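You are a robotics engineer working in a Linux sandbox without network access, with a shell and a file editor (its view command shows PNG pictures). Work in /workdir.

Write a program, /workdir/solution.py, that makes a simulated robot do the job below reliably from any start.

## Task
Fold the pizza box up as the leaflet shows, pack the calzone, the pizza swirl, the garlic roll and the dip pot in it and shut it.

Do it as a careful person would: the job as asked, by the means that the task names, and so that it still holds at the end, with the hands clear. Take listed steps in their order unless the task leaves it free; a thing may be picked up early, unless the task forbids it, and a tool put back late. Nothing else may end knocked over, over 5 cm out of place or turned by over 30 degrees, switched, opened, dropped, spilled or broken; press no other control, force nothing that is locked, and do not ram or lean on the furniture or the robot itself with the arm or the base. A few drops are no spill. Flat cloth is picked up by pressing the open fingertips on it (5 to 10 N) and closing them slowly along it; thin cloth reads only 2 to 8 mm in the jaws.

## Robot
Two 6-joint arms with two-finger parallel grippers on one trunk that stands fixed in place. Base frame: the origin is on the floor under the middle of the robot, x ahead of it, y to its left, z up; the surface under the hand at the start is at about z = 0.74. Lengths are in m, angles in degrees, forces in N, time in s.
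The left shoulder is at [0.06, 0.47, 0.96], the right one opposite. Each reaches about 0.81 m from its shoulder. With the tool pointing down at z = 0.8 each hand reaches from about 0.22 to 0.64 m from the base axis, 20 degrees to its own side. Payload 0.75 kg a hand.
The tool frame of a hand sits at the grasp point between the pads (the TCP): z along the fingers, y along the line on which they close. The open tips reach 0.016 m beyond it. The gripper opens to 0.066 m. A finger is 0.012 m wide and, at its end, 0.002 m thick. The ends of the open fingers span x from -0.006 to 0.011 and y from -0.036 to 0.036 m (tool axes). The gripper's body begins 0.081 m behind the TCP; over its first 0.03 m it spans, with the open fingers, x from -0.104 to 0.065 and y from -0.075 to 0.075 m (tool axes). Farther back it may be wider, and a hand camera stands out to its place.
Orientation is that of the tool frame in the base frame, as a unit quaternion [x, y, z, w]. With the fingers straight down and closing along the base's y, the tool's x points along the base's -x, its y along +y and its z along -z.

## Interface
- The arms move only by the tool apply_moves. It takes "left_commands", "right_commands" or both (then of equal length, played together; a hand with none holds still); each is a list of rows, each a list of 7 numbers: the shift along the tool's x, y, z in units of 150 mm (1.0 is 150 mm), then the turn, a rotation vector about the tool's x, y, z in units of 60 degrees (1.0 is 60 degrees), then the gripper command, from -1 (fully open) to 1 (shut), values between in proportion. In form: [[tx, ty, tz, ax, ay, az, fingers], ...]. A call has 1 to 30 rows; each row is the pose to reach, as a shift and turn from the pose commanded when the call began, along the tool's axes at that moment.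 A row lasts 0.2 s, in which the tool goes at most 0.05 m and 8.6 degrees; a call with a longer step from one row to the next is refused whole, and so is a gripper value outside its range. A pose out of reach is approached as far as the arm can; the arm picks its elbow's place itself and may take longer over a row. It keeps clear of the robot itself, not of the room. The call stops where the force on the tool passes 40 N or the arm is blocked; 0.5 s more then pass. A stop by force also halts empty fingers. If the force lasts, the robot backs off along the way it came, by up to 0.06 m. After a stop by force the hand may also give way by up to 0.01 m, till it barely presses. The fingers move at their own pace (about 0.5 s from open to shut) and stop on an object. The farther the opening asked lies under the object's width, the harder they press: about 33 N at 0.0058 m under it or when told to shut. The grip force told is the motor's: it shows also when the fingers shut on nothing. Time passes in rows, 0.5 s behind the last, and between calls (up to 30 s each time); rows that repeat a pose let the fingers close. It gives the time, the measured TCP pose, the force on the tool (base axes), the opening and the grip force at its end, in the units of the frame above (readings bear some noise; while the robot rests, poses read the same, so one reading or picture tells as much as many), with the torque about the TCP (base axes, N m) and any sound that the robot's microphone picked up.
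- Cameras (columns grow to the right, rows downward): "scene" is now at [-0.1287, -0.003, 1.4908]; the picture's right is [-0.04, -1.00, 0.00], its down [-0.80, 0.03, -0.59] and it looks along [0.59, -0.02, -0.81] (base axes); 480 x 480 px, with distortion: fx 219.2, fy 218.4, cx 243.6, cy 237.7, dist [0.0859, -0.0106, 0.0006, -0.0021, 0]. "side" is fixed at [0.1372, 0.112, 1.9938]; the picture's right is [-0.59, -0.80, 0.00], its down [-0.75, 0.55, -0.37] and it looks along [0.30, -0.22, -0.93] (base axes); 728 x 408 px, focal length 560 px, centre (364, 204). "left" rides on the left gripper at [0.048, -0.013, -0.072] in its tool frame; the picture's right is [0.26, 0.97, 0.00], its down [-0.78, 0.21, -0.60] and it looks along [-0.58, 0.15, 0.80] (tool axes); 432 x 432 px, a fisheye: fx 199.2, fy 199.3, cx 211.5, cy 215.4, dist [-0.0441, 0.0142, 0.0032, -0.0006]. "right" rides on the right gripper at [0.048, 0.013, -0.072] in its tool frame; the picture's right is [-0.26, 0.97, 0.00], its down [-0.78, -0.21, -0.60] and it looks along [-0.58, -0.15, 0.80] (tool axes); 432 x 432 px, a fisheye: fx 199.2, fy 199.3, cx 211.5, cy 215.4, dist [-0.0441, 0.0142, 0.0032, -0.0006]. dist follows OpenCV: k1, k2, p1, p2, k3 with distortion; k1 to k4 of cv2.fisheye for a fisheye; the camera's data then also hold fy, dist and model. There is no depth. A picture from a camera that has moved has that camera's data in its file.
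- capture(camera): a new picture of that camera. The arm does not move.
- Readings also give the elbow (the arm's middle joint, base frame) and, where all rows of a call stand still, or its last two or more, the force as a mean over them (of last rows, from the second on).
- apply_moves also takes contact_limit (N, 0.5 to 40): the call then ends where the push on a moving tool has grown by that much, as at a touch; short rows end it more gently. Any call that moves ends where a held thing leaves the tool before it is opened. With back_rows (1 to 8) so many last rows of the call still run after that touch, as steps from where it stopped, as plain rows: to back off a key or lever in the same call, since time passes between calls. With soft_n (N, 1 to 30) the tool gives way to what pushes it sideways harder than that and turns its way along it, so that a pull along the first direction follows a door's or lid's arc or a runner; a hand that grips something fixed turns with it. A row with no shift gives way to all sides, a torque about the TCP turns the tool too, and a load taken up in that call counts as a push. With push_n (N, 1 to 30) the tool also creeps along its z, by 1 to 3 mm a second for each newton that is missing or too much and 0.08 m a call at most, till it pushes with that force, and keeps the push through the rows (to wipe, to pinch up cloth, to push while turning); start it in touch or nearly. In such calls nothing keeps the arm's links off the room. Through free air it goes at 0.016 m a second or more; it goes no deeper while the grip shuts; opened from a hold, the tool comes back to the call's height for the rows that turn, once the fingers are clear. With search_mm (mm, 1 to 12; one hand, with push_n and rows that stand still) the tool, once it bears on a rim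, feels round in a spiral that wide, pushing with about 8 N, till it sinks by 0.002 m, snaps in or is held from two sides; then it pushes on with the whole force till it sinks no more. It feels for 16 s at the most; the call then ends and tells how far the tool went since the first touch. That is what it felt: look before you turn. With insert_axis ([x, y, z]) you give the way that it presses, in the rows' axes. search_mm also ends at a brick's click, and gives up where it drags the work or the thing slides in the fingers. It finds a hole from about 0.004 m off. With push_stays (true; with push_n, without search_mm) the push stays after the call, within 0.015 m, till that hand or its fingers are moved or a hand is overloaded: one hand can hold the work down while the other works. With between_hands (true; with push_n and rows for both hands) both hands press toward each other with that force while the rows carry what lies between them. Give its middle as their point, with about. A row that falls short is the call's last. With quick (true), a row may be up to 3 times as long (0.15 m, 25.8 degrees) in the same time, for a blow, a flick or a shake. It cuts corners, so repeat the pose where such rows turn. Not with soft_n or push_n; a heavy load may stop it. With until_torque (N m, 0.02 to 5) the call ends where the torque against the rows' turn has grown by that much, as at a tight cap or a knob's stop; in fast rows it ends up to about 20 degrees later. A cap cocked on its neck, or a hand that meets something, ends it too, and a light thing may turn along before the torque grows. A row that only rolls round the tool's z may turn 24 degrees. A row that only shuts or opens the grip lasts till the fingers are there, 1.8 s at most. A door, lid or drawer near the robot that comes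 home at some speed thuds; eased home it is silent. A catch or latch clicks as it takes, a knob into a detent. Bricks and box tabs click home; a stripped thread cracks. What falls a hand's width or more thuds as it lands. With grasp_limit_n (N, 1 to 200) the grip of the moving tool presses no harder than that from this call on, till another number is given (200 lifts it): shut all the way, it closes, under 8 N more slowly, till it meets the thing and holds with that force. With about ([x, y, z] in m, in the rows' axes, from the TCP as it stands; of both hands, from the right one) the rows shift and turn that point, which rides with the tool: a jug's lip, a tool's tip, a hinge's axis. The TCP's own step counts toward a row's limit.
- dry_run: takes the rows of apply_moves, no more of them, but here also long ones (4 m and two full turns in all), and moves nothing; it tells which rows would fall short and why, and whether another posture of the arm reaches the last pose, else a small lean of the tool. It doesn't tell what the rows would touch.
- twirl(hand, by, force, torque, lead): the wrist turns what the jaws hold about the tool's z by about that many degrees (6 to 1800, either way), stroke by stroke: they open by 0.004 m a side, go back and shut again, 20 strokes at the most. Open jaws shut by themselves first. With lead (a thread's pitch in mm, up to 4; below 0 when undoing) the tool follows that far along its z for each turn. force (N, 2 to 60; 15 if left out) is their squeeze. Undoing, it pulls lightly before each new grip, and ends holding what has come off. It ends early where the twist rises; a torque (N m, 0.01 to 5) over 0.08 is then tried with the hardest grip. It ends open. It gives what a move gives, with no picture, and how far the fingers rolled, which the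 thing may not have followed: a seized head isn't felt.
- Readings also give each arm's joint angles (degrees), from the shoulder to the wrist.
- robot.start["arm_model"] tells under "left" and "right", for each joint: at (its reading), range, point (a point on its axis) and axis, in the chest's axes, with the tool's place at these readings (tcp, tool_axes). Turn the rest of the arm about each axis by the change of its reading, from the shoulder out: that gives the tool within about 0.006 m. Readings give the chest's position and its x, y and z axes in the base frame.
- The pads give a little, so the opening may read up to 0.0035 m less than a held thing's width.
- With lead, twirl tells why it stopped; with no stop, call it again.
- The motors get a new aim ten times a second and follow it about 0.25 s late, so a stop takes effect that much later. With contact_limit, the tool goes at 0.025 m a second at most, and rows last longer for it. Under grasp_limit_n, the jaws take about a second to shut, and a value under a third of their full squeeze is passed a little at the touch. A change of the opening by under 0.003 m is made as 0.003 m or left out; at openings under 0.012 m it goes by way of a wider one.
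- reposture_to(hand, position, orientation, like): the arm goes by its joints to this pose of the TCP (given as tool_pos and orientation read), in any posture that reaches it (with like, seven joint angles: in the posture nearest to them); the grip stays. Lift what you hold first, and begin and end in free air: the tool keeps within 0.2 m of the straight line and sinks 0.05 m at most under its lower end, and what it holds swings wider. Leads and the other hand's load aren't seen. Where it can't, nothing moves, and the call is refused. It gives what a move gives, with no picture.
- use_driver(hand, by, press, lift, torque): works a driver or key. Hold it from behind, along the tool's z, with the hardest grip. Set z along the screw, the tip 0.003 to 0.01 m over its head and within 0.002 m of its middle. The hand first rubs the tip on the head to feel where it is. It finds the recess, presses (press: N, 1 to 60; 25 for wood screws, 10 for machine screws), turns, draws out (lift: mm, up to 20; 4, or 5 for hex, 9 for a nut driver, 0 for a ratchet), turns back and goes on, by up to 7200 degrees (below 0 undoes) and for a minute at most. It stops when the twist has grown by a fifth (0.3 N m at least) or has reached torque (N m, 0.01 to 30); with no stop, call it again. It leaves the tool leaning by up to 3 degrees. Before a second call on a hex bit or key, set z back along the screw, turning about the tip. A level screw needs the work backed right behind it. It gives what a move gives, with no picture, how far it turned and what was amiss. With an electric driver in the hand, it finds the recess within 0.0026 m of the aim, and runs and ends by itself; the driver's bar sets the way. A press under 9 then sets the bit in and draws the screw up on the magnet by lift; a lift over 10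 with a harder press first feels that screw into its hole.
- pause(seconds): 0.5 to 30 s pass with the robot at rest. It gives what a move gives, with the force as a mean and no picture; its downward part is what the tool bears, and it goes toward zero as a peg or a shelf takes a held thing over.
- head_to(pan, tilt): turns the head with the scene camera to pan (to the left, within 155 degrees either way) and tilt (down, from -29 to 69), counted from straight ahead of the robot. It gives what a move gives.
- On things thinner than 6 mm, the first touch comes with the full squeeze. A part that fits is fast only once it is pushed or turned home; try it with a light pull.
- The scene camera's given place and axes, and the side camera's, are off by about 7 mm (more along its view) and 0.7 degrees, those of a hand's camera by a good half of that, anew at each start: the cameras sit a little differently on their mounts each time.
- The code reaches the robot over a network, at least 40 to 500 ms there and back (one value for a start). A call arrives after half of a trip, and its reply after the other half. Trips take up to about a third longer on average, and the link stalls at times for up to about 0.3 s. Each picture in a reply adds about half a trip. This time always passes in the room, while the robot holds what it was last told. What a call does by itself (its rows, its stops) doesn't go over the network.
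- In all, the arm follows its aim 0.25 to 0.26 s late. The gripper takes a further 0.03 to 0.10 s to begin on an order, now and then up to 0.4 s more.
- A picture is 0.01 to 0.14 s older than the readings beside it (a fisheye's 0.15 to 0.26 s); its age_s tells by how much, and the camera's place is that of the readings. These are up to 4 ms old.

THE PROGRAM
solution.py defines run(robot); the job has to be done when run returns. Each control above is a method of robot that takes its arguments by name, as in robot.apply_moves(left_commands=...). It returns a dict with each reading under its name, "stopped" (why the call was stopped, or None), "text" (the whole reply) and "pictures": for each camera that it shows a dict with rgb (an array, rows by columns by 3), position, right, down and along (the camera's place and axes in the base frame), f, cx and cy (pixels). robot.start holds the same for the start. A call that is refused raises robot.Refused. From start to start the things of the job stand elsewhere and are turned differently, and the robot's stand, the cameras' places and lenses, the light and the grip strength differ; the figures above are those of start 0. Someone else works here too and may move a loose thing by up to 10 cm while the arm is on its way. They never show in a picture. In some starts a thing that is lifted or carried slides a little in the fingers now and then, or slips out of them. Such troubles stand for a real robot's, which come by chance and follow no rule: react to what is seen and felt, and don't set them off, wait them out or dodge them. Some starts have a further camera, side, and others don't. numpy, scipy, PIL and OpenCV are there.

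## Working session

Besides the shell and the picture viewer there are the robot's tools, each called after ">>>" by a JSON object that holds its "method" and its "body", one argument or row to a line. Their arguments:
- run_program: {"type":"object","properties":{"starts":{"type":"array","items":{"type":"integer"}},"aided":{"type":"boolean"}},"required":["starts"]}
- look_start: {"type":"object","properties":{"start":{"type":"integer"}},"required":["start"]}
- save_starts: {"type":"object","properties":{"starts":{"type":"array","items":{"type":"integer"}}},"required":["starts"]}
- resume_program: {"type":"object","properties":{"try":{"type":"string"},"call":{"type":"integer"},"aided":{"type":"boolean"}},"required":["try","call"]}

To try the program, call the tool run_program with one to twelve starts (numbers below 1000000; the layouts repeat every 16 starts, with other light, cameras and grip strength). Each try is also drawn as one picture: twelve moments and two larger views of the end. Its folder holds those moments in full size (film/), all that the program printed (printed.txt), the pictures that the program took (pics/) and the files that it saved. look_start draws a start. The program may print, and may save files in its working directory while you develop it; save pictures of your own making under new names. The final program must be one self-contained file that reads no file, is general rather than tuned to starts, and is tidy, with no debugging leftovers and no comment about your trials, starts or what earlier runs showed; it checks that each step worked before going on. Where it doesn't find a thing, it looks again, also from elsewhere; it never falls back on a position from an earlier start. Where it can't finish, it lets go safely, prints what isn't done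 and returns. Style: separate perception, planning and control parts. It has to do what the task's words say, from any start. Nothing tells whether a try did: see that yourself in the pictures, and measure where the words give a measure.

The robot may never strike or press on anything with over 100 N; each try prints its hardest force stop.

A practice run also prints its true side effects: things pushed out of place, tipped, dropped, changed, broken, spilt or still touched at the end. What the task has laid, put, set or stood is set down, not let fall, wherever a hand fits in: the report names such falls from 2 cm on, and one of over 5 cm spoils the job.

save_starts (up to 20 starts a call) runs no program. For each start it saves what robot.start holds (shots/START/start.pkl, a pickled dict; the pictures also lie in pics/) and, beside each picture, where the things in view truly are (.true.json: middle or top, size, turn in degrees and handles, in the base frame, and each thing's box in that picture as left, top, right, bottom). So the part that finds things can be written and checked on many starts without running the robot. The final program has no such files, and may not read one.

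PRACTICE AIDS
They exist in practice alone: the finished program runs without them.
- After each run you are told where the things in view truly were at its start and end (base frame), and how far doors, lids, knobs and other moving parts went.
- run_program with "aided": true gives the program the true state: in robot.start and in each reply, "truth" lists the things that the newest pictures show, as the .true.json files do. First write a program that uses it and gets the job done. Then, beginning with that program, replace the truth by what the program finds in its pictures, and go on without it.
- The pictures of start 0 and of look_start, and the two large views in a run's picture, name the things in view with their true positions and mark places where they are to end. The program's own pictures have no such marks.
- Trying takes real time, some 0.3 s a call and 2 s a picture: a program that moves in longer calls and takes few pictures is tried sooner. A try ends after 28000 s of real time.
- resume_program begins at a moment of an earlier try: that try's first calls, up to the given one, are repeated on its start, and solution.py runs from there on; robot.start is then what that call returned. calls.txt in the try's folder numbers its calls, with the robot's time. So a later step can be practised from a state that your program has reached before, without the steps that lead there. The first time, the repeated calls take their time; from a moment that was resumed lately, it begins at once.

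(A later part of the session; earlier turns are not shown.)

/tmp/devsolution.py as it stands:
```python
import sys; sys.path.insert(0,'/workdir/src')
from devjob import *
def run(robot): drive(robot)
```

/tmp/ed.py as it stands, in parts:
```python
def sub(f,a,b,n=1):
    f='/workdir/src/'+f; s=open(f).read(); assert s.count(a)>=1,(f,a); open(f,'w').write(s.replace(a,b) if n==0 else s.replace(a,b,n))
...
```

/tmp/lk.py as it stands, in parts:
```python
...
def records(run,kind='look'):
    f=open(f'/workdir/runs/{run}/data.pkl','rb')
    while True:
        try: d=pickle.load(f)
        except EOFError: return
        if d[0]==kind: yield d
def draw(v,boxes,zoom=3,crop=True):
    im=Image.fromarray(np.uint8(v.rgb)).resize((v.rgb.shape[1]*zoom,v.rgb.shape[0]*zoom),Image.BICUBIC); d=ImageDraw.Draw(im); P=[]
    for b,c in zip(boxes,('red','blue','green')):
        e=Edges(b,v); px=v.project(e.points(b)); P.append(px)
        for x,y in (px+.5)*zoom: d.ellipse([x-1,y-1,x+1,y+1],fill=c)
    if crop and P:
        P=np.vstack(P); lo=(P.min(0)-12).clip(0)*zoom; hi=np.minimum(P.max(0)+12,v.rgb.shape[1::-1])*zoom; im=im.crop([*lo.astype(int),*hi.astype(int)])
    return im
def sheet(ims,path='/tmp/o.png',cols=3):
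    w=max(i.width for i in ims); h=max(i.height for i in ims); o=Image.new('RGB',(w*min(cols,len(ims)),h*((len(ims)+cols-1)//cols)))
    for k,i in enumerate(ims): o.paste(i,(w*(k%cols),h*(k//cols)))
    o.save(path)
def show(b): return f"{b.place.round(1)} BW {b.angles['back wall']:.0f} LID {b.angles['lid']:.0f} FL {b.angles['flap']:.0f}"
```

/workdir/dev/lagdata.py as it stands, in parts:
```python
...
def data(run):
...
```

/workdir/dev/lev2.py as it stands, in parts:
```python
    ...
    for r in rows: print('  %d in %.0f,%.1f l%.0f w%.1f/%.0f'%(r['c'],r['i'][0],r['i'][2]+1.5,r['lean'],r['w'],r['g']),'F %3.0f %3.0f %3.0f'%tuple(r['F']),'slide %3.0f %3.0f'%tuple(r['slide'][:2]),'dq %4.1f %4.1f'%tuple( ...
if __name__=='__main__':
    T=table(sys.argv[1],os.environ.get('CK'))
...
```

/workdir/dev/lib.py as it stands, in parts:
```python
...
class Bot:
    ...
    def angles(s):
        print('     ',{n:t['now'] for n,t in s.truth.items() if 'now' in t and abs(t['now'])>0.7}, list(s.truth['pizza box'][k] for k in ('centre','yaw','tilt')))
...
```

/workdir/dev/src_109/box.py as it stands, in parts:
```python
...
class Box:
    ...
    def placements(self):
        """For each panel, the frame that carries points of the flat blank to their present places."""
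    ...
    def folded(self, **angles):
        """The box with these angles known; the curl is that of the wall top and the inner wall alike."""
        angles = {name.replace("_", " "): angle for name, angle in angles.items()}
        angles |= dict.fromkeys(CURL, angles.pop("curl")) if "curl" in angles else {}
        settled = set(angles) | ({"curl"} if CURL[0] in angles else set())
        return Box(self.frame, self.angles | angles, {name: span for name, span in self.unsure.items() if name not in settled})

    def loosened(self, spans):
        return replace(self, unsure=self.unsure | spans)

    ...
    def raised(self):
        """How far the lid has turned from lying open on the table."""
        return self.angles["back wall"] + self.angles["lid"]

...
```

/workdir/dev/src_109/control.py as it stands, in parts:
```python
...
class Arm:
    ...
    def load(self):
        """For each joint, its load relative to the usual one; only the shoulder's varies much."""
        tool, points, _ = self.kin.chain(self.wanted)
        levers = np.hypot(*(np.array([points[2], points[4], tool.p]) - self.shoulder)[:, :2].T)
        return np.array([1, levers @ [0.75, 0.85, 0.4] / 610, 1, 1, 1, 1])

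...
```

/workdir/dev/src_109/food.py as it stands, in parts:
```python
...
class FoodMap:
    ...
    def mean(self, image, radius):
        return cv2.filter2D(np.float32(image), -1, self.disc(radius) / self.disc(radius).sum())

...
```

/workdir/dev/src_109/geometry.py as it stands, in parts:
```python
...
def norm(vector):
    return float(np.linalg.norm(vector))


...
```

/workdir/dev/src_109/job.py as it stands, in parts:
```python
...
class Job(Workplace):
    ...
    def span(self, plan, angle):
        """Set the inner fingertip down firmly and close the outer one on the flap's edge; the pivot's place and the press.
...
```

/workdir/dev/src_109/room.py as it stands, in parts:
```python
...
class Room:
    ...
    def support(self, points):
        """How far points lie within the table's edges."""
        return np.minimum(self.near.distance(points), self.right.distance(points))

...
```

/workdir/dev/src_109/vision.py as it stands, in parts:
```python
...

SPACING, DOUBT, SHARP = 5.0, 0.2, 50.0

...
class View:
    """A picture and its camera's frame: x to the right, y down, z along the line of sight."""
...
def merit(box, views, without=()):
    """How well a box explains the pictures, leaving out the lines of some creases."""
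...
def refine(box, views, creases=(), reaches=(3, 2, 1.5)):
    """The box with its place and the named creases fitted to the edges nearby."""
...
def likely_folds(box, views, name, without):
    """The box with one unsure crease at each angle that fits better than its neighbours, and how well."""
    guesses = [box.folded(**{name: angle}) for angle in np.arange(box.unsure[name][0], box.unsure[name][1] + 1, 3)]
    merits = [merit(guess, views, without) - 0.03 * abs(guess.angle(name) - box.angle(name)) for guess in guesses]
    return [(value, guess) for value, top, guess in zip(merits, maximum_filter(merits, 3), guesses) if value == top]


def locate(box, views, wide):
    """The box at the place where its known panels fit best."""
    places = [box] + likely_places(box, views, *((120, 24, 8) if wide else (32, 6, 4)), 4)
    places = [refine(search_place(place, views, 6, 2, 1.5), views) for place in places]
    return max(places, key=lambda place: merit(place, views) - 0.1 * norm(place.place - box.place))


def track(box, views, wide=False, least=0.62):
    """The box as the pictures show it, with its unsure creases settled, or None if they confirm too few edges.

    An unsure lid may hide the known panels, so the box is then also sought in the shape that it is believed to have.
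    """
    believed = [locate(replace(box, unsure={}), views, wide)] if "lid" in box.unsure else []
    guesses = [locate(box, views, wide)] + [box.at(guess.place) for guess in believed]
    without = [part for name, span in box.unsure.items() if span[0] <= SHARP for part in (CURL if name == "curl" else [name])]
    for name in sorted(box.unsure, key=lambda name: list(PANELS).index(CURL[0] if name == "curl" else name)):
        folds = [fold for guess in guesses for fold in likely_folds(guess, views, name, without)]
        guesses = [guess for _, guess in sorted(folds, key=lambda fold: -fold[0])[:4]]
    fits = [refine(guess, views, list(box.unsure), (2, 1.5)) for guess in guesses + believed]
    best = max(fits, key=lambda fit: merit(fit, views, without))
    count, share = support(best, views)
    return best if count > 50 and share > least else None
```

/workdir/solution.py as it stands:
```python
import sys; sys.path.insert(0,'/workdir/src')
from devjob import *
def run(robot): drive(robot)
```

View /tmp/o.png

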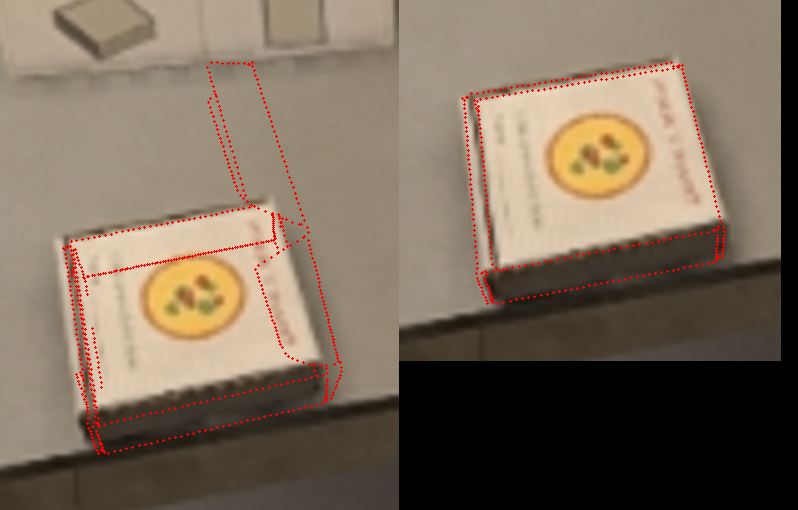

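```bash
cd /workdir; cat > /tmp/fits.py <<'E'
exec(open('/tmp/lk.py').read())
import glob,os,vision
from multiprocessing import Pool
def fits_of(box,views):
    wide=False
    believed = [locate(replace(box, unsure={}), views, wide)] if "lid" in box.unsure else []
    guesses = [locate(box, views, wide)] + [box.at(guess.place) for guess in believed]
    without = [part for name, span in box.unsure.items() if span[0] <= SHARP for part in (CURL if name == "curl" else [name])]
    for name in sorted(box.unsure, key=lambda name: list(PANELS).index(CURL[0] if name == "curl" else name)):
        folds = [fold for guess in guesses for fold in likely_folds(guess, views, name, without)]
        guesses = [guess for _, guess in sorted(folds, key=lambda fold: -fold[0])[:4]]
    fits = [refine(guess, views, list(box.unsure), (2, 1.5)) for guess in guesses + believed]
    return [(f,merit(f,views,without),*support(f,views)) for f in fits]
def work(run):
    out=[]
    for d in records(run):
        if {'lid','curl'}&set(d[3].unsure):
            V=[View(*v) for v in d[2]]; out.append((run,d[1],d[3],d[4],fits_of(d[3],V)))
    return out
if __name__=='__main__':
    runs=[os.path.basename(os.path.dirname(f)) for p in sys.argv[1:] for f in sorted(glob.glob(f'/workdir/runs/{p}_*/data.pkl'))]
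    with Pool(2) as P: R=sum(P.map(work,runs,1),[])
    pickle.dump(R,open('/tmp/fits.pkl','wb')); print(len(R))
E
time OMP_NUM_THREADS=1 python /tmp/fits.py 109 098 095; cat > /tmp/sel.py <<'E'
exec(open('/tmp/lk.py').read())
R=pickle.load(open('/tmp/fits.pkl','rb'))
def err(f,t,u):
    names=[n for k in u for n in (CURL if k=='curl' else [k])]
    at,bt=f.placements(),t.placements()
    return max(norm(at[n]([*np.mean(PANELS[n].outline,0),0])-bt[n]([*np.mean(PANELS[n].outline,0),0])) for n in names+['base'])
for lam in (0,0.03,0.06,0.1,0.15,0.2,0.3):
    E=[]
    for run,c,b,t,F in R:
        f=max(F,key=lambda f:f[1]-lam*f[2]*(1-f[3])); E.append(err(f[0],t,b.unsure))
    E=np.array(E); print(lam,'%.2f'%E.mean(),(E>10).sum(),(E>15).sum(),(E>25).sum(),[(R[i][0][-3:],R[i][1],int(E[i])) for i in np.flatnonzero(E>18)])
E=np.array([min(err(f[0],t,b.unsure) for f in F) for run,c,b,t,F in R]); print('oracle',E.mean(),(E>15).sum())
E
python /tmp/sel.py
```

```text
136
0 10.98 21 9 3 [('170', 1038, 23), ('171', 989, 23), ('172', 951, 24), ('173', 619, 84), ('174', 1222, 267), ('174', 1230, 268), ('175', 1007, 18)]
0.03 9.07 20 9 2 [('170', 1038, 23), ('171', 989, 23), ('172', 951, 24), ('173', 619, 84), ('174', 1222, 267), ('175', 1007, 18)]
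0.06 7.23 20 9 1 [('170', 1038, 23), ('171', 989, 23), ('172', 951, 24), ('173', 619, 84), ('175', 1007, 18)]
0.1 7.16 19 8 1 [('170', 1038, 23), ('171', 989, 23), ('172', 951, 24), ('173', 619, 84), ('175', 1007, 18)]
0.15 7.22 20 8 1 [('170', 1038, 23), ('171', 989, 23), ('172', 951, 24), ('173', 619, 84), ('175', 1007, 18)]
0.2 7.22 20 8 1 [('170', 1038, 23), ('171', 989, 23), ('172', 951, 24), ('173', 619, 84), ('175', 1007, 18)]
0.3 6.61 18 7 0 [('170', 1038, 23), ('171', 989, 23), ('172', 951, 24), ('175', 1007, 18)]
oracle 5.560329890537049 3
real	1m42.080s
user	3m19.584s
sys	0m0.835s
```

```bash
cd /workdir; cp /tmp/fits.pkl /tmp/fits_lid.pkl; sed -i 's/for lam in (.*):/for lam in (0,0.2,0.3,0.4,0.6,1):/' /tmp/sel.py; python /tmp/sel.py; ls runs/*/data.pkl | wc -l; ls runs/*/data.pkl | tail -32 | tr '\n' ' '; sed "s/if {'lid','curl'}&set(d\[3\].unsure):/if d[3].unsure and not {'lid','curl'}\&set(d[3].unsure):/" /tmp/fits.py > /tmp/fits2.py; time OMP_NUM_THREADS=1 python /tmp/fits2.py 109 098; python /tmp/sel.py
```

```text
0 10.98 21 9 3 [('170', 1038, 23), ('171', 989, 23), ('172', 951, 24), ('173', 619, 84), ('174', 1222, 267), ('174', 1230, 268), ('175', 1007, 18)]
0.2 7.22 20 8 1 [('170', 1038, 23), ('171', 989, 23), ('172', 951, 24), ('173', 619, 84), ('175', 1007, 18)]
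0.3 6.61 18 7 0 [('170', 1038, 23), ('171', 989, 23), ('172', 951, 24), ('175', 1007, 18)]
0.4 6.52 17 6 0 [('171', 989, 23), ('172', 951, 24), ('175', 1007, 18)]
0.6 6.55 17 7 0 [('171', 989, 23), ('172', 951, 24), ('174', 1238, 18), ('175', 1007, 18), ('t96', 929, 18)]
1 6.46 17 6 0 [('172', 951, 24), ('174', 1238, 18), ('175', 1007, 18), ('t96', 929, 18)]
oracle 5.560329890537049 3
153
runs/089_start142/data.pkl runs/089_start143/data.pkl runs/089_start96/data.pkl runs/090_start96/data.pkl runs/091_start96/data.pkl runs/092_start96/data.pkl runs/093_start96/data.pkl runs/094_start96/data.pkl runs/095_start96/data.pkl runs/097_start96/data.pkl runs/098_start144/data.pkl runs/098_start145/data.pkl runs/098_start146/data.pkl runs/098_start148/data.pkl runs/098_start149/data.pkl runs/098_start151/data.pkl runs/098_start152/data.pkl runs/098_start153/data.pkl runs/098_start154/data.pkl runs/098_start156/data.pkl runs/099_start149/data.pkl runs/100_start149/data.pkl runs/101_start145/data.pkl runs/104_start169/data.pkl runs/109_start168/data.pkl runs/109_start169/data.pkl runs/109_start170/data.pkl runs/109_start171/data.pkl runs/109_start172/data.pkl runs/109_start173/data.pkl runs/109_start174/data.pkl runs/109_start175/data.pkl 388
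0 4.69 9 0 0 []
0.2 4.72 9 0 0 []
0.3 4.72 9 0 0 []
0.4 4.75 10 0 0 []
0.6 4.80 11 0 0 []
1 4.84 13 1 0 []
oracle 4.485271653842253 0
real	2m11.648s
user	4m14.682s
sys	0m0.754s
```

```bash
cd /workdir; cat > /tmp/e2.py <<'E'
exec(open('/tmp/ed.py').read())
sub('vision.py','''    best = max(fits, key=lambda fit: merit(fit, views, without))
    count, share = support(best, views)
''','''    rated = [(merit(fit, views, without), *support(fit, views), fit) for fit in fits]
    _, count, share, best = max(rated, key=lambda rating: rating[0] - UNCONFIRMED * rating[1] * (1 - rating[2]))
''')
sub('vision.py','SPACING, DOUBT, SHARP = 5.0, 0.2, 50.0','SPACING, SHARP = 5.0, 50.0\nDOUBT, UNCONFIRMED = 0.2, 0.35')
E
python /tmp/e2.py; cat > /tmp/t11.py <<'E'
exec(open('/tmp/lk.py').read())
D={d[1]:d for d in records('109_start174') if d[1]>1200}; print(list(D))
k=sorted(D); S=View(*D[1222][2][0]); L=View(*D[[c for c in k if c>1222][0]][2][0]); pr=D[1222][3]; t=D[1222][4]
print('true',show(t))
for V in ([S],[L],[L,S]):
    c=track(pr,V); print(show(c) if c else None,support(c,V) if c else '')
sheet([draw(L,[c],2,False)])
E
python /tmp/t11.py; (OMP_NUM_THREADS=1 python /tmp/fits.py 08? > /tmp/fits_old.log 2>&1 &)
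```

```text
[1222, 1225, 1230, 1233, 1238]
true [381. -19.   3.] BW 88 LID 92 FL 87
[371.7 -30.8   2.6] BW 92 LID 85 FL 64 (229, np.float64(0.9868995633187773))
[388.3 -21.7   1.8] BW 90 LID 78 FL 77 (301, np.float64(0.7308970099667774))
[388.5 -29.6   1.9] BW 93 LID 93 FL 65 (570, np.float64(0.8578947368421053))
```

View /tmp/o.png

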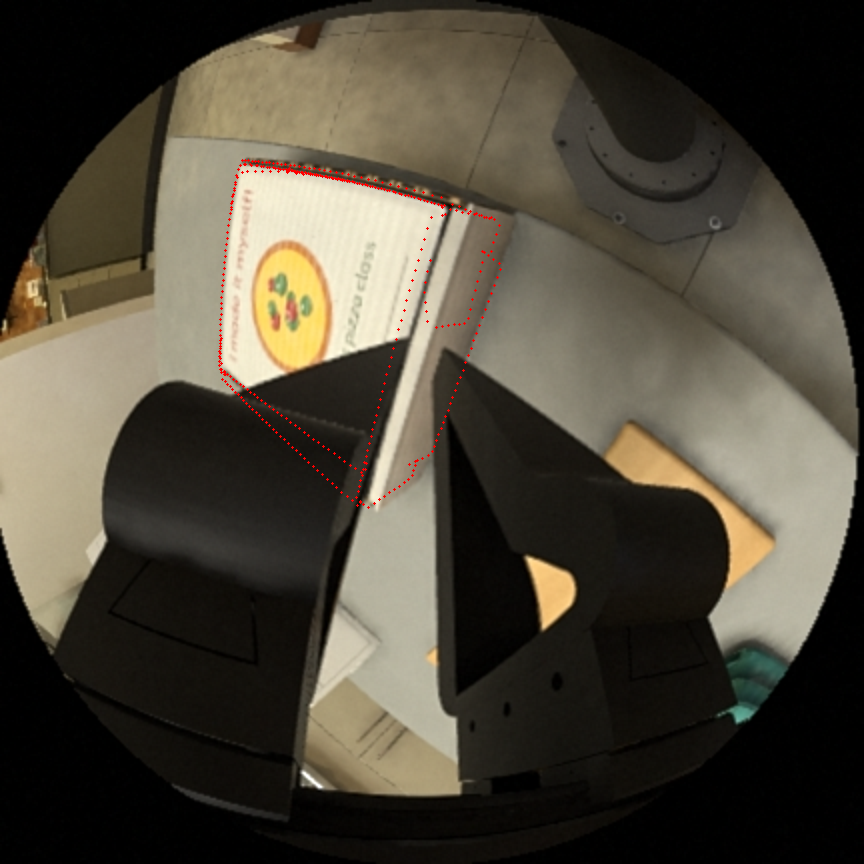

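```bash
cd /workdir; cat > /tmp/t12.py <<'E'
exec(open('/tmp/lk.py').read())
import glob,os
for f in sorted(glob.glob('/workdir/runs/109_*/data.pkl')+glob.glob('/workdir/runs/098_*/data.pkl')):
    run=f.split('/')[-2]
    D=[d for d in records(run) if d[3].angles['lid']>85 and 'lid' in d[3].unsure]
    if not D: continue
    d=D[0]; V=[View(*v) for v in d[2]]; b=replace(d[3],unsure={}); out=[]
    for lid in (92,86,80,72):
        c=locate(b.folded(lid=lid,flap=88),V,False); n,s=support(c,V); out.append('%d: %.0f %.2f'%(lid,merit(c,V)-.35*n*(1-s),s))
    c=track(b.loosened({'lid':(62,95)}),V); e=track(d[3],V)
    print(run[-3:],'true %.0f'%d[4].raised(),'narrow %.0f'%c.raised(),'wide %.0f'%e.raised(),' | '.join(out),flush=True)
E
python /tmp/t12.py
```

```text
144 true 181 narrow 183 wide 184 92: 40 0.84 | 86: 41 0.83 | 80: 35 0.80 | 72: 10 0.70
146 true 181 narrow 183 wide 184 92: 79 0.93 | 86: 70 0.91 | 80: 60 0.86 | 72: 43 0.84
148 true 180 narrow 181 wide 184 92: 74 0.92 | 86: 74 0.92 | 80: 58 0.85 | 72: 47 0.83
149 true 180 narrow 181 wide 182 92: 80 0.92 | 86: 90 0.93 | 80: 57 0.80 | 72: 32 0.73
151 true 181 narrow 179 wide 181 92: 74 0.95 | 86: 77 0.94 | 80: 50 0.86 | 72: 49 0.82
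152 true 180 narrow 181 wide 182 92: 87 0.90 | 86: 78 0.87 | 80: 63 0.81 | 72: 59 0.80
153 true 180 narrow 181 wide 181 92: 86 0.92 | 86: 76 0.91 | 80: 65 0.85 | 72: 55 0.81
154 true 179 narrow 181 wide 181 92: 51 0.89 | 86: 36 0.82 | 80: 27 0.71 | 72: 19 0.76
156 true 180 narrow 176 wide 183 92: 56 0.89 | 86: 60 0.90 | 80: 40 0.82 | 72: 33 0.77
168 true 180 narrow 181 wide 182 92: 96 0.94 | 86: 86 0.92 | 80: 62 0.85 | 72: 58 0.83
169 true 181 narrow 181 wide 183 92: 68 0.90 | 86: 76 0.90 | 80: 59 0.82 | 72: 48 0.82
170 true 180 narrow 183 wide 182 92: 76 0.94 | 86: 69 0.91 | 80: 50 0.81 | 72: 41 0.80
171 true 180 narrow 179 wide 188 92: 60 0.94 | 86: 61 0.95 | 80: 44 0.84 | 72: 24 0.81
172 true 180 narrow 177 wide 174 92: 62 0.95 | 86: 58 0.88 | 80: 38 0.86 | 72: 26 0.73
173 true 180 narrow 181 wide 181 92: 71 0.88 | 86: 77 0.92 | 80: 60 0.84 | 72: 63 0.85
174 true 180 narrow 176 wide 177 92: 48 0.99 | 86: 43 0.99 | 80: 34 0.95 | 72: 15 0.80
175 true 180 narrow 177 wide 177 92: 40 0.89 | 86: 47 0.91 | 80: 46 0.92 | 72: 33 0.85
```

```bash
cd /workdir; sleep 120; cat /tmp/fits_old.log; pgrep -f fits.py | wc -l; sed -n 1,25p dev/mock.py
```

```text
180
0
import sys,pickle,os; sys.path.insert(0,'/workdir/src')
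from devjob import *
os.chdir('/tmp')
class Fake:
    class Refused(Exception): pass
    def __init__(s,st):
        s.start=st; s.state={k:v for k,v in st.items() if k not in('pictures','truth')}; s.t=0; s.calls=0; s.clock=0; s.held={'left':None,'right':None}
        chest=Frame(p=1000*np.array(st['chest position'])); s.kin={h:Kinematics(st['arm_model'][h],chest) for h in('left','right')}
    def apply_moves(s,**kw):
        s.calls+=1
        for h in('left','right'):
            rows=kw.get(h+'_commands')
            if not rows: continue
            assert len(rows)<=30
            f=Frame(Rotation.from_quat(s.state[h+'_orientation']).as_matrix(),1000*np.array(s.state[h+'_tool_pos'])); J=np.array(s.state[h+'_joint angles']); q=J[Kinematics.JOINTS]
            for r in rows:
                g=f@Frame(turn(60*np.array(r[3:6])),150*np.array(r[:3])); q,ok=s.kin[h].inverse(g,q)
                if not ok: print('  mock: row out of reach',h,g.p.round())
            s.clock+=0.2*len(rows)+0.7
            J[Kinematics.JOINTS]=q; w=(1-r[6])*33
            s.state={**s.state,h+'_orientation':Rotation.from_matrix(g.R).as_quat(),h+'_tool_pos':g.p/1000,h+'_joint angles':J,h+'_grip_width':max(w,3 if h=='right' else 45*getattr(s,'full',0))/1000,h+'_finger_force':30,h+'_ft_force':[0,0,22],h+'_torque':[0,0,0]}
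        return {**s.state,'stopped':None,'text':''}
    def pause(s,seconds): s.clock+=seconds; return {**s.state,'stopped':None,'text':''}
Arm.view=lambda s: None
class Mock(Job):
```

```bash
cd /workdir; python /tmp/sel.py | cut -c1-330; sed -i "s/^    def pause(s,seconds)/    def reposture_to(s,**kw): return {**s.state,'stopped':None,'text':''}\n    def pause(s,seconds)/" dev/mock.py; cp /tmp/devsolution.py solution.py
```

```text
0 11.91 47 28 15 [('t51', 1215, 151), ('t52', 1114, 29), ('t59', 1229, 45), ('t66', 1096, 22), ('t67', 1005, 78), ('t72', 1089, 74), ('t72', 1286, 28), ('t72', 1305, 36), ('t76', 986, 93), ('t74', 1020, 78), ('t79', 971, 23), ('t81', 983, 24), ('t83', 1016, 21), ('t84', 972, 24), ('t86', 1227, 18), ('t87', 1042, 37), ('t87', 124
0.2 13.18 43 25 15 [('t49', 951, 82), ('t51', 1215, 397), ('t52', 1114, 29), ('t59', 1229, 45), ('t67', 1005, 78), ('t72', 1089, 74), ('t72', 1286, 28), ('t72', 1305, 36), ('t76', 986, 93), ('t74', 1020, 78), ('t79', 971, 23), ('t81', 983, 24), ('t83', 1016, 21), ('t84', 972, 24), ('t86', 1227, 18), ('t87', 1042, 37), ('t89', 10
0.3 13.20 43 25 15 [('t49', 951, 82), ('t51', 1215, 397), ('t52', 1114, 29), ('t59', 1229, 45), ('t67', 1005, 78), ('t72', 1089, 74), ('t72', 1286, 28), ('t72', 1305, 36), ('t76', 986, 93), ('t74', 1020, 78), ('t79', 971, 23), ('t81', 983, 24), ('t83', 1016, 21), ('t84', 972, 24), ('t86', 1227, 18), ('t87', 1042, 37), ('t89', 10
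0.4 10.98 43 25 14 [('t49', 951, 82), ('t51', 1215, 26), ('t52', 1114, 29), ('t59', 1229, 45), ('t67', 1005, 78), ('t72', 1089, 74), ('t72', 1286, 28), ('t72', 1305, 36), ('t76', 986, 93), ('t74', 1020, 78), ('t79', 971, 23), ('t81', 983, 24), ('t83', 1016, 21), ('t84', 972, 24), ('t86', 1227, 18), ('t87', 1042, 37), ('t89', 102
0.6 11.17 43 25 14 [('t49', 951, 82), ('t51', 1215, 26), ('t52', 1114, 57), ('t59', 1229, 45), ('t67', 1005, 78), ('t72', 1089, 74), ('t72', 1286, 28), ('t72', 1305, 36), ('t76', 986, 93), ('t74', 1020, 78), ('t79', 971, 23), ('t81', 983, 24), ('t83', 1016, 21), ('t84', 972, 24), ('t86', 1227, 18), ('t87', 1042, 37), ('t89', 102
1 10.59 42 24 13 [('t49', 951, 82), ('t51', 1215, 26), ('t52', 1114, 57), ('t59', 1229, 45), ('t67', 1005, 78), ('t72', 1089, 74), ('t72', 1286, 28), ('t72', 1305, 32), ('t76', 986, 93), ('t74', 1020, 42), ('t79', 971, 23), ('t81', 983, 24), ('t83', 1016, 21), ('t84', 972, 24), ('t86', 1227, 18), ('t87', 1042, 37), ('t89', 1021,
oracle 5.831446955706777 5
```

>>> {"method": "run_program", "body": {
  "starts": [176,177,178,179,180,181,182,183,184,185,190,189],
  "aided": true
}}

```text
start 176: the program ran to its end; ended at 2089 s after 1063 calls; force stops 0; side effects: none; picture: runs/110_start176/film.png
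truly, at the start (base frame, m): pizza box middle [0.423, -0.202, 0.741], turned -170.0 degrees; calzone middle [0.406, 0.088, 0.762], turned -84.0 degrees; pizza box inside top [0.424, -0.204, 0.743], turned -170.0 degrees; pizza swirl middle [0.486, 0.088, 0.76], turned -50.0 degrees; garlic roll middle [0.566, 0.088, 0.762], turned -90.0 degrees; dip pot middle [0.644, 0.089, 0.762], turned -80.0 degrees; folded class t-shirt middle [0.526, 0.273, 0.791], turned -90.0 degrees; folded class t-shirt middle [0.528, 0.28, 0.771], turned -89.0 degrees; cooling board middle [0.526, 0.088, 0.745], turned -90.0 degrees; folded class t-shirt middle [0.516, 0.274, 0.75], turned -91.0 degrees; pizza box inner wall middle [0.394, -0.03, 0.741], turned to 0.0 degrees (shut 90.0, open 0.0); pizza box wall top middle [0.399, -0.056, 0.741], turned to -0.0 degrees (shut 90.0, open 0.0); pizza box right front ear middle [0.289, -0.101, 0.741], turned to -0.0 degrees (shut 90.0, open 0.0); pizza box right side middle [0.309, -0.221, 0.741], turned to 0.0 degrees (shut 90.0, open 0.0); pizza box front wall middle [0.403, -0.083, 0.741], turned to -0.0 degrees (shut 90.0, open 0.0); pizza box left front ear middle [0.517, -0.062, 0.741], turned to -0.0 degrees (shut 90.0, open 0.0)
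truly, at the end (base frame, m): pizza box middle [0.357, -0.084, 0.741], turned -176.0 degrees; calzone middle [0.314, -0.065, 0.755], turned -78.0 degrees; pizza box inside top [0.357, -0.085, 0.743], turned -176.0 degrees; pizza swirl middle [0.388, -0.044, 0.753], turned -86.0 degrees; garlic roll middle [0.395, -0.112, 0.755], turned -124.0 degrees; dip pot middle [0.329, -0.133, 0.755], turned -117.0 degrees; folded class t-shirt middle [0.526, 0.273, 0.791], turned -90.0 degrees; folded class t-shirt middle [0.528, 0.28, 0.771], turned -89.0 degrees; folded class t-shirt middle [0.516, 0.274, 0.75], turned -91.0 degrees; pizza box right back ear middle [0.298, -0.181, 0.766], turned to 89.8 degrees (shut 90.0, open 0.0); pizza box back wall middle [0.363, -0.181, 0.766], turned to 88.4 degrees (shut 90.0, open 0.0); pizza box left back ear middle [0.427, -0.173, 0.766], turned to 90.0 degrees (shut 90.0, open 0.0)
truly, parts that move: pizza box inner wall turns from 90 (shut) to 0 (open) degrees: 0 at the start, 0 to 109 on the way, 94.2 at the end; pizza box wall top turns from 90 (shut) to 0 (open) degrees: -0 at the start, -0.1 to 98.3 on the way, 84.9 at the end; pizza box right front ear turns from 90 (shut) to 0 (open) degrees: -0 at the start, -27.9 to 162.3 on the way, 89.6 at the end; pizza box right side turns from 90 (shut) to 0 (open) degrees: 0 at the start, 0 to 148.1 on the way, 89.2 at the end; pizza box front wall turns from 90 (shut) to 0 (open) degrees: -0 at the start, -2.1 to 90.7 on the way, 89.4 at the end; pizza box left front ear turns from 90 (shut) to 0 (open) degrees: -0 at the start, -27.8 to 162.7 on the way, 89.6 at the end; pizza box right back ear turns from 90 (shut) to 0 (open) degrees: 0 at the start, -28.6 to 165 on the way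, 89.8 at the end; pizza box back wall turns from 90 (shut) to 0 (open) degrees: -0 at the start, -0.9 to 90.5 on the way, 88.4 at the end
1063 t2089 END shut the lid  | IW=94 WT=85 nFE=90 nS=89 FW=89 fFE=90 nBE=90 BW=88 fS=90 nW=88 LID=92 FL=88 fW=88 fBE=90 box 357 -84 741 yaw 4 tilt 0
wall 1266

start 177: the program ran to its end; ended at 1925 s after 993 calls; force stops 0; side effects: none; picture: runs/110_start177/film.png
truly, at the start (base frame, m): pizza box middle [0.437, -0.193, 0.741], turned 173.0 degrees; calzone middle [0.313, 0.108, 0.762], turned -78.0 degrees; pizza box inside top [0.437, -0.194, 0.743], turned 173.0 degrees; pizza swirl middle [0.392, 0.116, 0.76], turned -44.0 degrees; garlic roll middle [0.472, 0.125, 0.762], turned -84.0 degrees; dip pot middle [0.549, 0.134, 0.762], turned -74.0 degrees; folded class t-shirt middle [0.426, 0.323, 0.791], turned -90.0 degrees; pizza box right side middle [0.322, -0.179, 0.741], turned to 0.0 degrees (shut 90.0, open 0.0); folded class t-shirt middle [0.428, 0.33, 0.771], turned -89.0 degrees; folded class t-shirt middle [0.416, 0.324, 0.75], turned -91.0 degrees; pizza box front wall middle [0.452, -0.073, 0.741], turned to -0.0 degrees (shut 90.0, open 0.0); pizza box right front ear middle [0.338, -0.057, 0.741], turned to -0.0 degrees (shut 90.0, open 0.0); pizza box right back ear middle [0.308, -0.298, 0.741], turned to 0.0 degrees (shut 90.0, open 0.0); pizza box back wall middle [0.422, -0.313, 0.741], turned to -0.0 degrees (shut 90.0, open 0.0); pizza box wall top middle [0.455, -0.046, 0.741], turned to -0.0 degrees (shut 90.0, open 0.0); cooling board middle [0.432, 0.121, 0.745], turned -84.0 degrees
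truly, at the end (base frame, m): pizza box middle [0.342, -0.081, 0.741], turned -168.0 degrees; calzone middle [0.3, -0.064, 0.755], turned -69.0 degrees; pizza box inside top [0.343, -0.083, 0.743], turned -168.0 degrees; pizza swirl middle [0.37, -0.036, 0.753], turned -66.0 degrees; garlic roll middle [0.384, -0.105, 0.755], turned -108.0 degrees; dip pot middle [0.323, -0.137, 0.755], turned -103.0 degrees; folded class t-shirt middle [0.426, 0.323, 0.791], turned -90.0 degrees; folded class t-shirt middle [0.428, 0.33, 0.771], turned -89.0 degrees; folded class t-shirt middle [0.416, 0.324, 0.75], turned -91.0 degrees; pizza box right back ear middle [0.298, -0.186, 0.766], turned to 90.0 degrees (shut 90.0, open 0.0); pizza box back wall middle [0.362, -0.177, 0.766], turned to 87.9 degrees (shut 90.0, open 0.0); pizza box left back ear middle [0.425, -0.159, 0.766], turned to 90.0 degrees (shut 90.0, open 0.0)
truly, parts that move: pizza box right side turns from 90 (shut) to 0 (open) degrees: 0 at the start, 0 to 155.1 on the way, 89.3 at the end; pizza box front wall turns from 90 (shut) to 0 (open) degrees: -0 at the start, -1.3 to 90.7 on the way, 89.4 at the end; pizza box right front ear turns from 90 (shut) to 0 (open) degrees: -0 at the start, -54.8 to 161.8 on the way, 89.6 at the end; pizza box right back ear turns from 90 (shut) to 0 (open) degrees: 0 at the start, -55.3 to 161.6 on the way, 90 at the end; pizza box back wall turns from 90 (shut) to 0 (open) degrees: -0 at the start, -0.9 to 90.5 on the way, 87.9 at the end; pizza box wall top turns from 90 (shut) to 0 (open) degrees: -0 at the start, -0.1 to 98.4 on the way, 91.3 at the end; pizza box left side turns from 90 (shut) to 0 (open) degrees: 0 at the start, 0 to 149.9 on the way, 89.5 at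 the end; pizza box inner wall turns from 90 (shut) to 0 (open) degrees: 0 at the start, 0 to 109 on the way, 87.9 at the end
993 t1925 END shut the lid  | nS=89 FW=89 nFE=90 nBE=90 BW=88 WT=91 fS=90 IW=88 fFE=90 fBE=90 FL=87 nW=88 LID=93 fW=88 box 342 -81 741 yaw 12 tilt 0
wall 1130

start 178: the program ran to its end; ended at 1913 s after 1032 calls; force stops 0; side effects: none; picture: runs/110_start178/film.png
truly, at the start (base frame, m): pizza box middle [0.405, -0.221, 0.741], turned -179.0 degrees; calzone middle [0.265, 0.125, 0.762], turned -87.0 degrees; pizza box inside top [0.405, -0.222, 0.743], turned -179.0 degrees; pizza swirl middle [0.345, 0.121, 0.76], turned -53.0 degrees; garlic roll middle [0.425, 0.118, 0.762], turned -93.0 degrees; dip pot middle [0.503, 0.114, 0.762], turned -83.0 degrees; pizza box right front ear middle [0.287, -0.101, 0.741], turned to -0.0 degrees (shut 90.0, open 0.0); pizza box front wall middle [0.402, -0.1, 0.741], turned to -0.0 degrees (shut 90.0, open 0.0); pizza box wall top middle [0.402, -0.073, 0.741], turned to -0.0 degrees (shut 90.0, open 0.0); pizza box right side middle [0.29, -0.224, 0.741], turned to 0.0 degrees (shut 90.0, open 0.0); pizza box inner wall middle [0.401, -0.046, 0.741], turned to 0.0 degrees (shut 90.0, open 0.0); cooling board middle [0.385, 0.119, 0.745], turned -93.0 degrees; folded class t-shirt middle [0.426, 0.323, 0.791], turned -90.0 degrees; pizza box left front ear middle [0.518, -0.095, 0.741], turned to -0.0 degrees (shut 90.0, open 0.0); folded class t-shirt middle [0.428, 0.33, 0.771], turned -89.0 degrees; pizza box left side middle [0.521, -0.218, 0.741], turned to 0.0 degrees (shut 90.0, open 0.0)
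truly, at the end (base frame, m): pizza box middle [0.346, -0.082, 0.741], turned -172.0 degrees; calzone middle [0.304, -0.055, 0.755], turned -83.0 degrees; pizza box inside top [0.346, -0.084, 0.743], turned -172.0 degrees; pizza swirl middle [0.374, -0.037, 0.753], turned -75.0 degrees; garlic roll middle [0.385, -0.104, 0.755], turned -130.0 degrees; dip pot middle [0.322, -0.136, 0.755], turned -111.0 degrees; folded class t-shirt middle [0.426, 0.323, 0.791], turned -90.0 degrees; folded class t-shirt middle [0.428, 0.33, 0.771], turned -89.0 degrees; folded class t-shirt middle [0.416, 0.324, 0.75], turned -91.0 degrees; pizza box right back ear middle [0.294, -0.183, 0.766], turned to 90.6 degrees (shut 90.0, open 0.0); pizza box back wall middle [0.359, -0.179, 0.766], turned to 87.9 degrees (shut 90.0, open 0.0); pizza box left back ear middle [0.423, -0.166, 0.766], turned to 90.0 degrees (shut 90.0, open 0.0)
truly, parts that move: pizza box right front ear turns from 90 (shut) to 0 (open) degrees: -0 at the start, -27.7 to 162.9 on the way, 89.6 at the end; pizza box front wall turns from 90 (shut) to 0 (open) degrees: -0 at the start, -1 to 90.6 on the way, 89.4 at the end; pizza box wall top turns from 90 (shut) to 0 (open) degrees: -0 at the start, -0.1 to 98.1 on the way, 86.3 at the end; pizza box right side turns from 90 (shut) to 0 (open) degrees: 0 at the start, 0 to 147.5 on the way, 89.3 at the end; pizza box inner wall turns from 90 (shut) to 0 (open) degrees: 0 at the start, 0 to 109.4 on the way, 92.8 at the end; pizza box left front ear turns from 90 (shut) to 0 (open) degrees: -0 at the start, -41 to 160.7 on the way, 89.6 at the end; pizza box left side turns from 90 (shut) to 0 (open) degrees: 0 at the start, 0 to 151.3 on the way, 89.4 at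 the end; pizza box right lid wing turns from 90 (shut) to 0 (open) degrees: 0 at the start, 0 to 148.5 on the way, 87.9 at the end
LOST 804
LOST 832
1032 t1913 END shut the lid  | nFE=90 FW=89 WT=86 nS=89 IW=93 fFE=90 fS=89 nW=88 LID=93 FL=87 nBE=91 BW=88 fW=88 fBE=90 box 346 -82 741 yaw 8 tilt 0
wall 1257

start 179: the program ran to its end; ended at 1974 s after 1107 calls; force stops 0; side effects: none; picture: runs/110_start179/film.png
truly, at the start (base frame, m): pizza box middle [0.374, -0.164, 0.741], turned 170.0 degrees; calzone middle [0.332, 0.126, 0.762], turned -81.0 degrees; pizza box inside top [0.374, -0.165, 0.743], turned 170.0 degrees; pizza swirl middle [0.412, 0.131, 0.76], turned -47.0 degrees; garlic roll middle [0.492, 0.135, 0.762], turned -87.0 degrees; dip pot middle [0.57, 0.139, 0.762], turned -77.0 degrees; folded class t-shirt middle [0.426, 0.323, 0.791], turned -90.0 degrees; folded class t-shirt middle [0.428, 0.33, 0.771], turned -89.0 degrees; folded class t-shirt middle [0.416, 0.324, 0.75], turned -91.0 degrees; cooling board middle [0.452, 0.133, 0.745], turned -87.0 degrees; pizza box inner wall middle [0.404, 0.009, 0.741], turned to 0.0 degrees (shut 90.0, open 0.0); pizza box wall top middle [0.399, -0.018, 0.741], turned to -0.0 degrees (shut 90.0, open 0.0); pizza box right side middle [0.26, -0.144, 0.741], turned to 0.0 degrees (shut 90.0, open 0.0); pizza box right front ear middle [0.281, -0.024, 0.741], turned to -0.0 degrees (shut 90.0, open 0.0); pizza box front wall middle [0.395, -0.045, 0.741], turned to -0.0 degrees (shut 90.0, open 0.0); pizza box right back ear middle [0.24, -0.263, 0.741], turned to 0.0 degrees (shut 90.0, open 0.0)
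truly, at the end (base frame, m): pizza box middle [0.334, -0.08, 0.741], turned -177.0 degrees; calzone middle [0.294, -0.057, 0.755], turned -85.0 degrees; pizza box inside top [0.335, -0.082, 0.743], turned -177.0 degrees; pizza swirl middle [0.368, -0.04, 0.753], turned -80.0 degrees; garlic roll middle [0.372, -0.114, 0.755], turned -121.0 degrees; dip pot middle [0.307, -0.133, 0.755], turned -116.0 degrees; folded class t-shirt middle [0.426, 0.323, 0.791], turned -90.0 degrees; folded class t-shirt middle [0.428, 0.33, 0.771], turned -89.0 degrees; folded class t-shirt middle [0.416, 0.324, 0.75], turned -91.0 degrees; pizza box back wall middle [0.34, -0.178, 0.766], turned to 87.6 degrees (shut 90.0, open 0.0); pizza box right back ear middle [0.275, -0.177, 0.766], turned to 90.0 degrees (shut 90.0, open 0.0); pizza box left back ear middle [0.404, -0.169, 0.765], turned to 90.0 degrees (shut 90.0, open 0.0)
truly, parts that move: pizza box inner wall turns from 90 (shut) to 0 (open) degrees: 0 at the start, 0 to 105.6 on the way, 88.2 at the end; pizza box wall top turns from 90 (shut) to 0 (open) degrees: -0 at the start, -0.1 to 98.2 on the way, 90.9 at the end; pizza box right side turns from 90 (shut) to 0 (open) degrees: 0 at the start, 0 to 157.4 on the way, 89.3 at the end; pizza box right front ear turns from 90 (shut) to 0 (open) degrees: -0 at the start, -62.6 to 160.8 on the way, 89.6 at the end; pizza box front wall turns from 90 (shut) to 0 (open) degrees: -0 at the start, -0.2 to 90.6 on the way, 89.4 at the end; pizza box right back ear turns from 90 (shut) to 0 (open) degrees: 0 at the start, -63.1 to 159.7 on the way, 90 at the end; pizza box back wall turns from 90 (shut) to 0 (open) degrees: -0 at the start, -0.8 to 90.5 on the way, 87.6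 at the end; pizza box lid flap turns from 90 (shut) to 0 (open) degrees: 0 at the start, -39.8 to 125.5 on the way, 87.1 at the end
FAIL turn in the far wing 818 the right arm cannot reach [ 452. -344.  958.] move
1107 t1974 END shut the lid  | IW=88 WT=91 nS=89 nFE=90 FW=89 nBE=90 BW=88 FL=87 LID=92 fW=88 nW=88 fBE=90 fFE=90 fS=90 box 334 -80 741 yaw 3 tilt 0
wall 1215

start 180: the program ran to its end; ended at 1893 s after 1019 calls; force stops 0; side effects: none; picture: runs/110_start180/film.png
truly, at the start (base frame, m): pizza box middle [0.343, -0.15, 0.741], turned 168.0 degrees; calzone middle [0.36, 0.154, 0.762], turned -87.0 degrees; pizza box inside top [0.342, -0.152, 0.743], turned 168.0 degrees; pizza swirl middle [0.44, 0.15, 0.76], turned -53.0 degrees; garlic roll middle [0.52, 0.145, 0.762], turned -93.0 degrees; dip pot middle [0.598, 0.141, 0.762], turned -83.0 degrees; pizza box front wall middle [0.368, -0.032, 0.741], turned to -0.0 degrees (shut 90.0, open 0.0); pizza box wall top middle [0.374, -0.006, 0.741], turned to -0.0 degrees (shut 90.0, open 0.0); pizza box right side middle [0.23, -0.126, 0.741], turned to 0.0 degrees (shut 90.0, open 0.0); pizza box right front ear middle [0.256, -0.006, 0.741], turned to -0.0 degrees (shut 90.0, open 0.0); pizza box inner wall middle [0.38, 0.021, 0.741], turned to 0.0 degrees (shut 90.0, open 0.0); pizza box left side middle [0.456, -0.175, 0.741], turned to 0.0 degrees (shut 90.0, open 0.0); pizza box left front ear middle [0.482, -0.055, 0.741], turned to -0.0 degrees (shut 90.0, open 0.0); pizza box back wall middle [0.317, -0.268, 0.741], turned to -0.0 degrees (shut 90.0, open 0.0); pizza box right back ear middle [0.204, -0.243, 0.741], turned to 0.0 degrees (shut 90.0,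 open 0.0); pizza box left back ear middle [0.43, -0.293, 0.741], turned to 0.0 degrees (shut 90.0, open 0.0)
truly, at the end (base frame, m): pizza box middle [0.348, -0.06, 0.741], turned -174.0 degrees; calzone middle [0.309, -0.034, 0.755], turned -82.0 degrees; pizza box inside top [0.348, -0.061, 0.743], turned -174.0 degrees; pizza swirl middle [0.378, -0.014, 0.753], turned -88.0 degrees; garlic roll middle [0.389, -0.086, 0.755], turned -127.0 degrees; dip pot middle [0.323, -0.112, 0.755], turned -120.0 degrees; folded class t-shirt middle [0.426, 0.373, 0.791], turned -90.0 degrees; folded class t-shirt middle [0.428, 0.38, 0.771], turned -89.0 degrees; folded class t-shirt middle [0.416, 0.374, 0.75], turned -91.0 degrees; pizza box back wall middle [0.359, -0.157, 0.766], turned to 87.4 degrees (shut 90.0, open 0.0); pizza box left back ear middle [0.422, -0.146, 0.766], turned to 89.4 degrees (shut 90.0, open 0.0)
truly, parts that move: pizza box front wall turns from 90 (shut) to 0 (open) degrees: -0 at the start, -0.8 to 90.6 on the way, 89.4 at the end; pizza box wall top turns from 90 (shut) to 0 (open) degrees: -0 at the start, -0.1 to 98.4 on the way, 90.8 at the end; pizza box right side turns from 90 (shut) to 0 (open) degrees: 0 at the start, 0 to 147.9 on the way, 89.3 at the end; pizza box right front ear turns from 90 (shut) to 0 (open) degrees: -0 at the start, -27.8 to 161.5 on the way, 89.6 at the end; pizza box inner wall turns from 90 (shut) to 0 (open) degrees: 0 at the start, 0 to 109.6 on the way, 88.3 at the end; pizza box left side turns from 90 (shut) to 0 (open) degrees: 0 at the start, 0 to 159.4 on the way, 89.9 at the end; pizza box left front ear turns from 90 (shut) to 0 (open) degrees: -0 at the start, -68.4 to 163.1 on the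 way, 89.6 at the end; pizza box back wall turns from 90 (shut) to 0 (open) degrees: -0 at the start, -1 to 90.5 on the way, 87.4 at the end
1019 t1893 END shut the lid  | FW=89 WT=91 nS=89 nFE=90 IW=88 fS=90 fFE=90 BW=87 nBE=90 fBE=89 FL=87 fW=88 LID=93 nW=88 box 348 -60 741 yaw 6 tilt 0
wall 1161

start 181: the program ran to its end; ended at 1822 s after 971 calls; force stops 0; side effects: none; picture: runs/110_start181/film.png
truly, at the start (base frame, m): pizza box middle [0.423, -0.162, 0.741], turned 179.0 degrees; calzone middle [0.254, 0.104, 0.762], turned -80.0 degrees; pizza box inside top [0.423, -0.163, 0.743], turned 179.0 degrees; pizza swirl middle [0.334, 0.11, 0.76], turned -46.0 degrees; garlic roll middle [0.414, 0.116, 0.762], turned -86.0 degrees; dip pot middle [0.492, 0.122, 0.762], turned -76.0 degrees; cooling board middle [0.374, 0.113, 0.745], turned -86.0 degrees; pizza box right front ear middle [0.309, -0.038, 0.741], turned to -0.0 degrees (shut 90.0, open 0.0); folded class t-shirt middle [0.426, 0.323, 0.791], turned -90.0 degrees; pizza box right side middle [0.307, -0.16, 0.741], turned to 0.0 degrees (shut 90.0, open 0.0); folded class t-shirt middle [0.428, 0.33, 0.771], turned -89.0 degrees; pizza box inner wall middle [0.425, 0.013, 0.741], turned to 0.0 degrees (shut 90.0, open 0.0); pizza box front wall middle [0.424, -0.041, 0.741], turned to -0.0 degrees (shut 90.0, open 0.0); folded class t-shirt middle [0.416, 0.324, 0.75], turned -91.0 degrees; pizza box wall top middle [0.425, -0.014, 0.741], turned to -0.0 degrees (shut 90.0, open 0.0); pizza box right back ear middle [0.306, -0.281, 0.741], turned to 0.0 degrees (shut 90.0, open 0.0)
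truly, at the end (base frame, m): pizza box middle [0.33, -0.086, 0.741], turned -172.0 degrees; calzone middle [0.29, -0.069, 0.755], turned -67.0 degrees; pizza box inside top [0.33, -0.088, 0.743], turned -172.0 degrees; pizza swirl middle [0.36, -0.04, 0.753], turned -81.0 degrees; garlic roll middle [0.372, -0.111, 0.755], turned -123.0 degrees; dip pot middle [0.308, -0.14, 0.755], turned -103.0 degrees; folded class t-shirt middle [0.426, 0.323, 0.791], turned -90.0 degrees; folded class t-shirt middle [0.428, 0.33, 0.771], turned -89.0 degrees; folded class t-shirt middle [0.416, 0.324, 0.75], turned -91.0 degrees; pizza box back wall middle [0.344, -0.183, 0.766], turned to 87.6 degrees (shut 90.0, open 0.0); pizza box left back ear middle [0.407, -0.169, 0.766], turned to 89.4 degrees (shut 90.0, open 0.0)
truly, parts that move: pizza box right front ear turns from 90 (shut) to 0 (open) degrees: -0 at the start, -57.1 to 161.1 on the way, 89.6 at the end; pizza box right side turns from 90 (shut) to 0 (open) degrees: 0 at the start, 0 to 155.9 on the way, 89.5 at the end; pizza box inner wall turns from 90 (shut) to 0 (open) degrees: 0 at the start, 0 to 109.1 on the way, 86.4 at the end; pizza box front wall turns from 90 (shut) to 0 (open) degrees: -0 at the start, -2.8 to 90.6 on the way, 89.4 at the end; pizza box wall top turns from 90 (shut) to 0 (open) degrees: -0 at the start, -0.1 to 98.4 on the way, 92.7 at the end; pizza box right back ear turns from 90 (shut) to 0 (open) degrees: 0 at the start, -57.5 to 164.2 on the way, 89.4 at the end; pizza box lid flap turns from 90 (shut) to 0 (open) degrees: 0 at the start, -40.6 to 133.4 on the way, 86.9 at the end; pizza box right lid wing turns from 90 (shut) to 0 (open) degrees: 0 at the start, 0 to 146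 on the way, 87.8 at the end
971 t1822 END shut the lid  | nFE=90 nS=90 IW=86 FW=89 WT=93 nBE=89 FL=87 nW=88 LID=93 fW=88 BW=88 fBE=89 fFE=90 fS=90 box 330 -86 741 yaw 8 tilt 0
wall 1106

start 182: the program ran to its end; ended at 2184 s after 1130 calls; force stops 0; side effects: none; picture: runs/110_start182/film.png
truly, at the start (base frame, m): pizza box middle [0.443, -0.167, 0.741], turned 169.0 degrees; calzone middle [0.344, 0.174, 0.762], turned -82.0 degrees; pizza box inside top [0.442, -0.169, 0.743], turned 169.0 degrees; pizza swirl middle [0.424, 0.176, 0.76], turned -48.0 degrees; garlic roll middle [0.504, 0.179, 0.762], turned -88.0 degrees; dip pot middle [0.582, 0.182, 0.762], turned -78.0 degrees; cooling board middle [0.464, 0.178, 0.745], turned -88.0 degrees; pizza box right side middle [0.329, -0.144, 0.741], turned to 0.0 degrees (shut 90.0, open 0.0); pizza box right front ear middle [0.353, -0.024, 0.741], turned to -0.0 degrees (shut 90.0, open 0.0); folded class t-shirt middle [0.526, 0.373, 0.791], turned -90.0 degrees; pizza box right back ear middle [0.306, -0.262, 0.741], turned to 0.0 degrees (shut 90.0, open 0.0); folded class t-shirt middle [0.528, 0.38, 0.771], turned -89.0 degrees; pizza box front wall middle [0.466, -0.049, 0.741], turned to -0.0 degrees (shut 90.0, open 0.0); folded class t-shirt middle [0.516, 0.374, 0.75], turned -91.0 degrees; pizza box wall top middle [0.472, -0.022, 0.741], turned to -0.0 degrees (shut 90.0, open 0.0); pizza box inner wall middle [0.477, 0.005, 0.741], turned to 0.0 degrees (shut 90.0, open 0.0)
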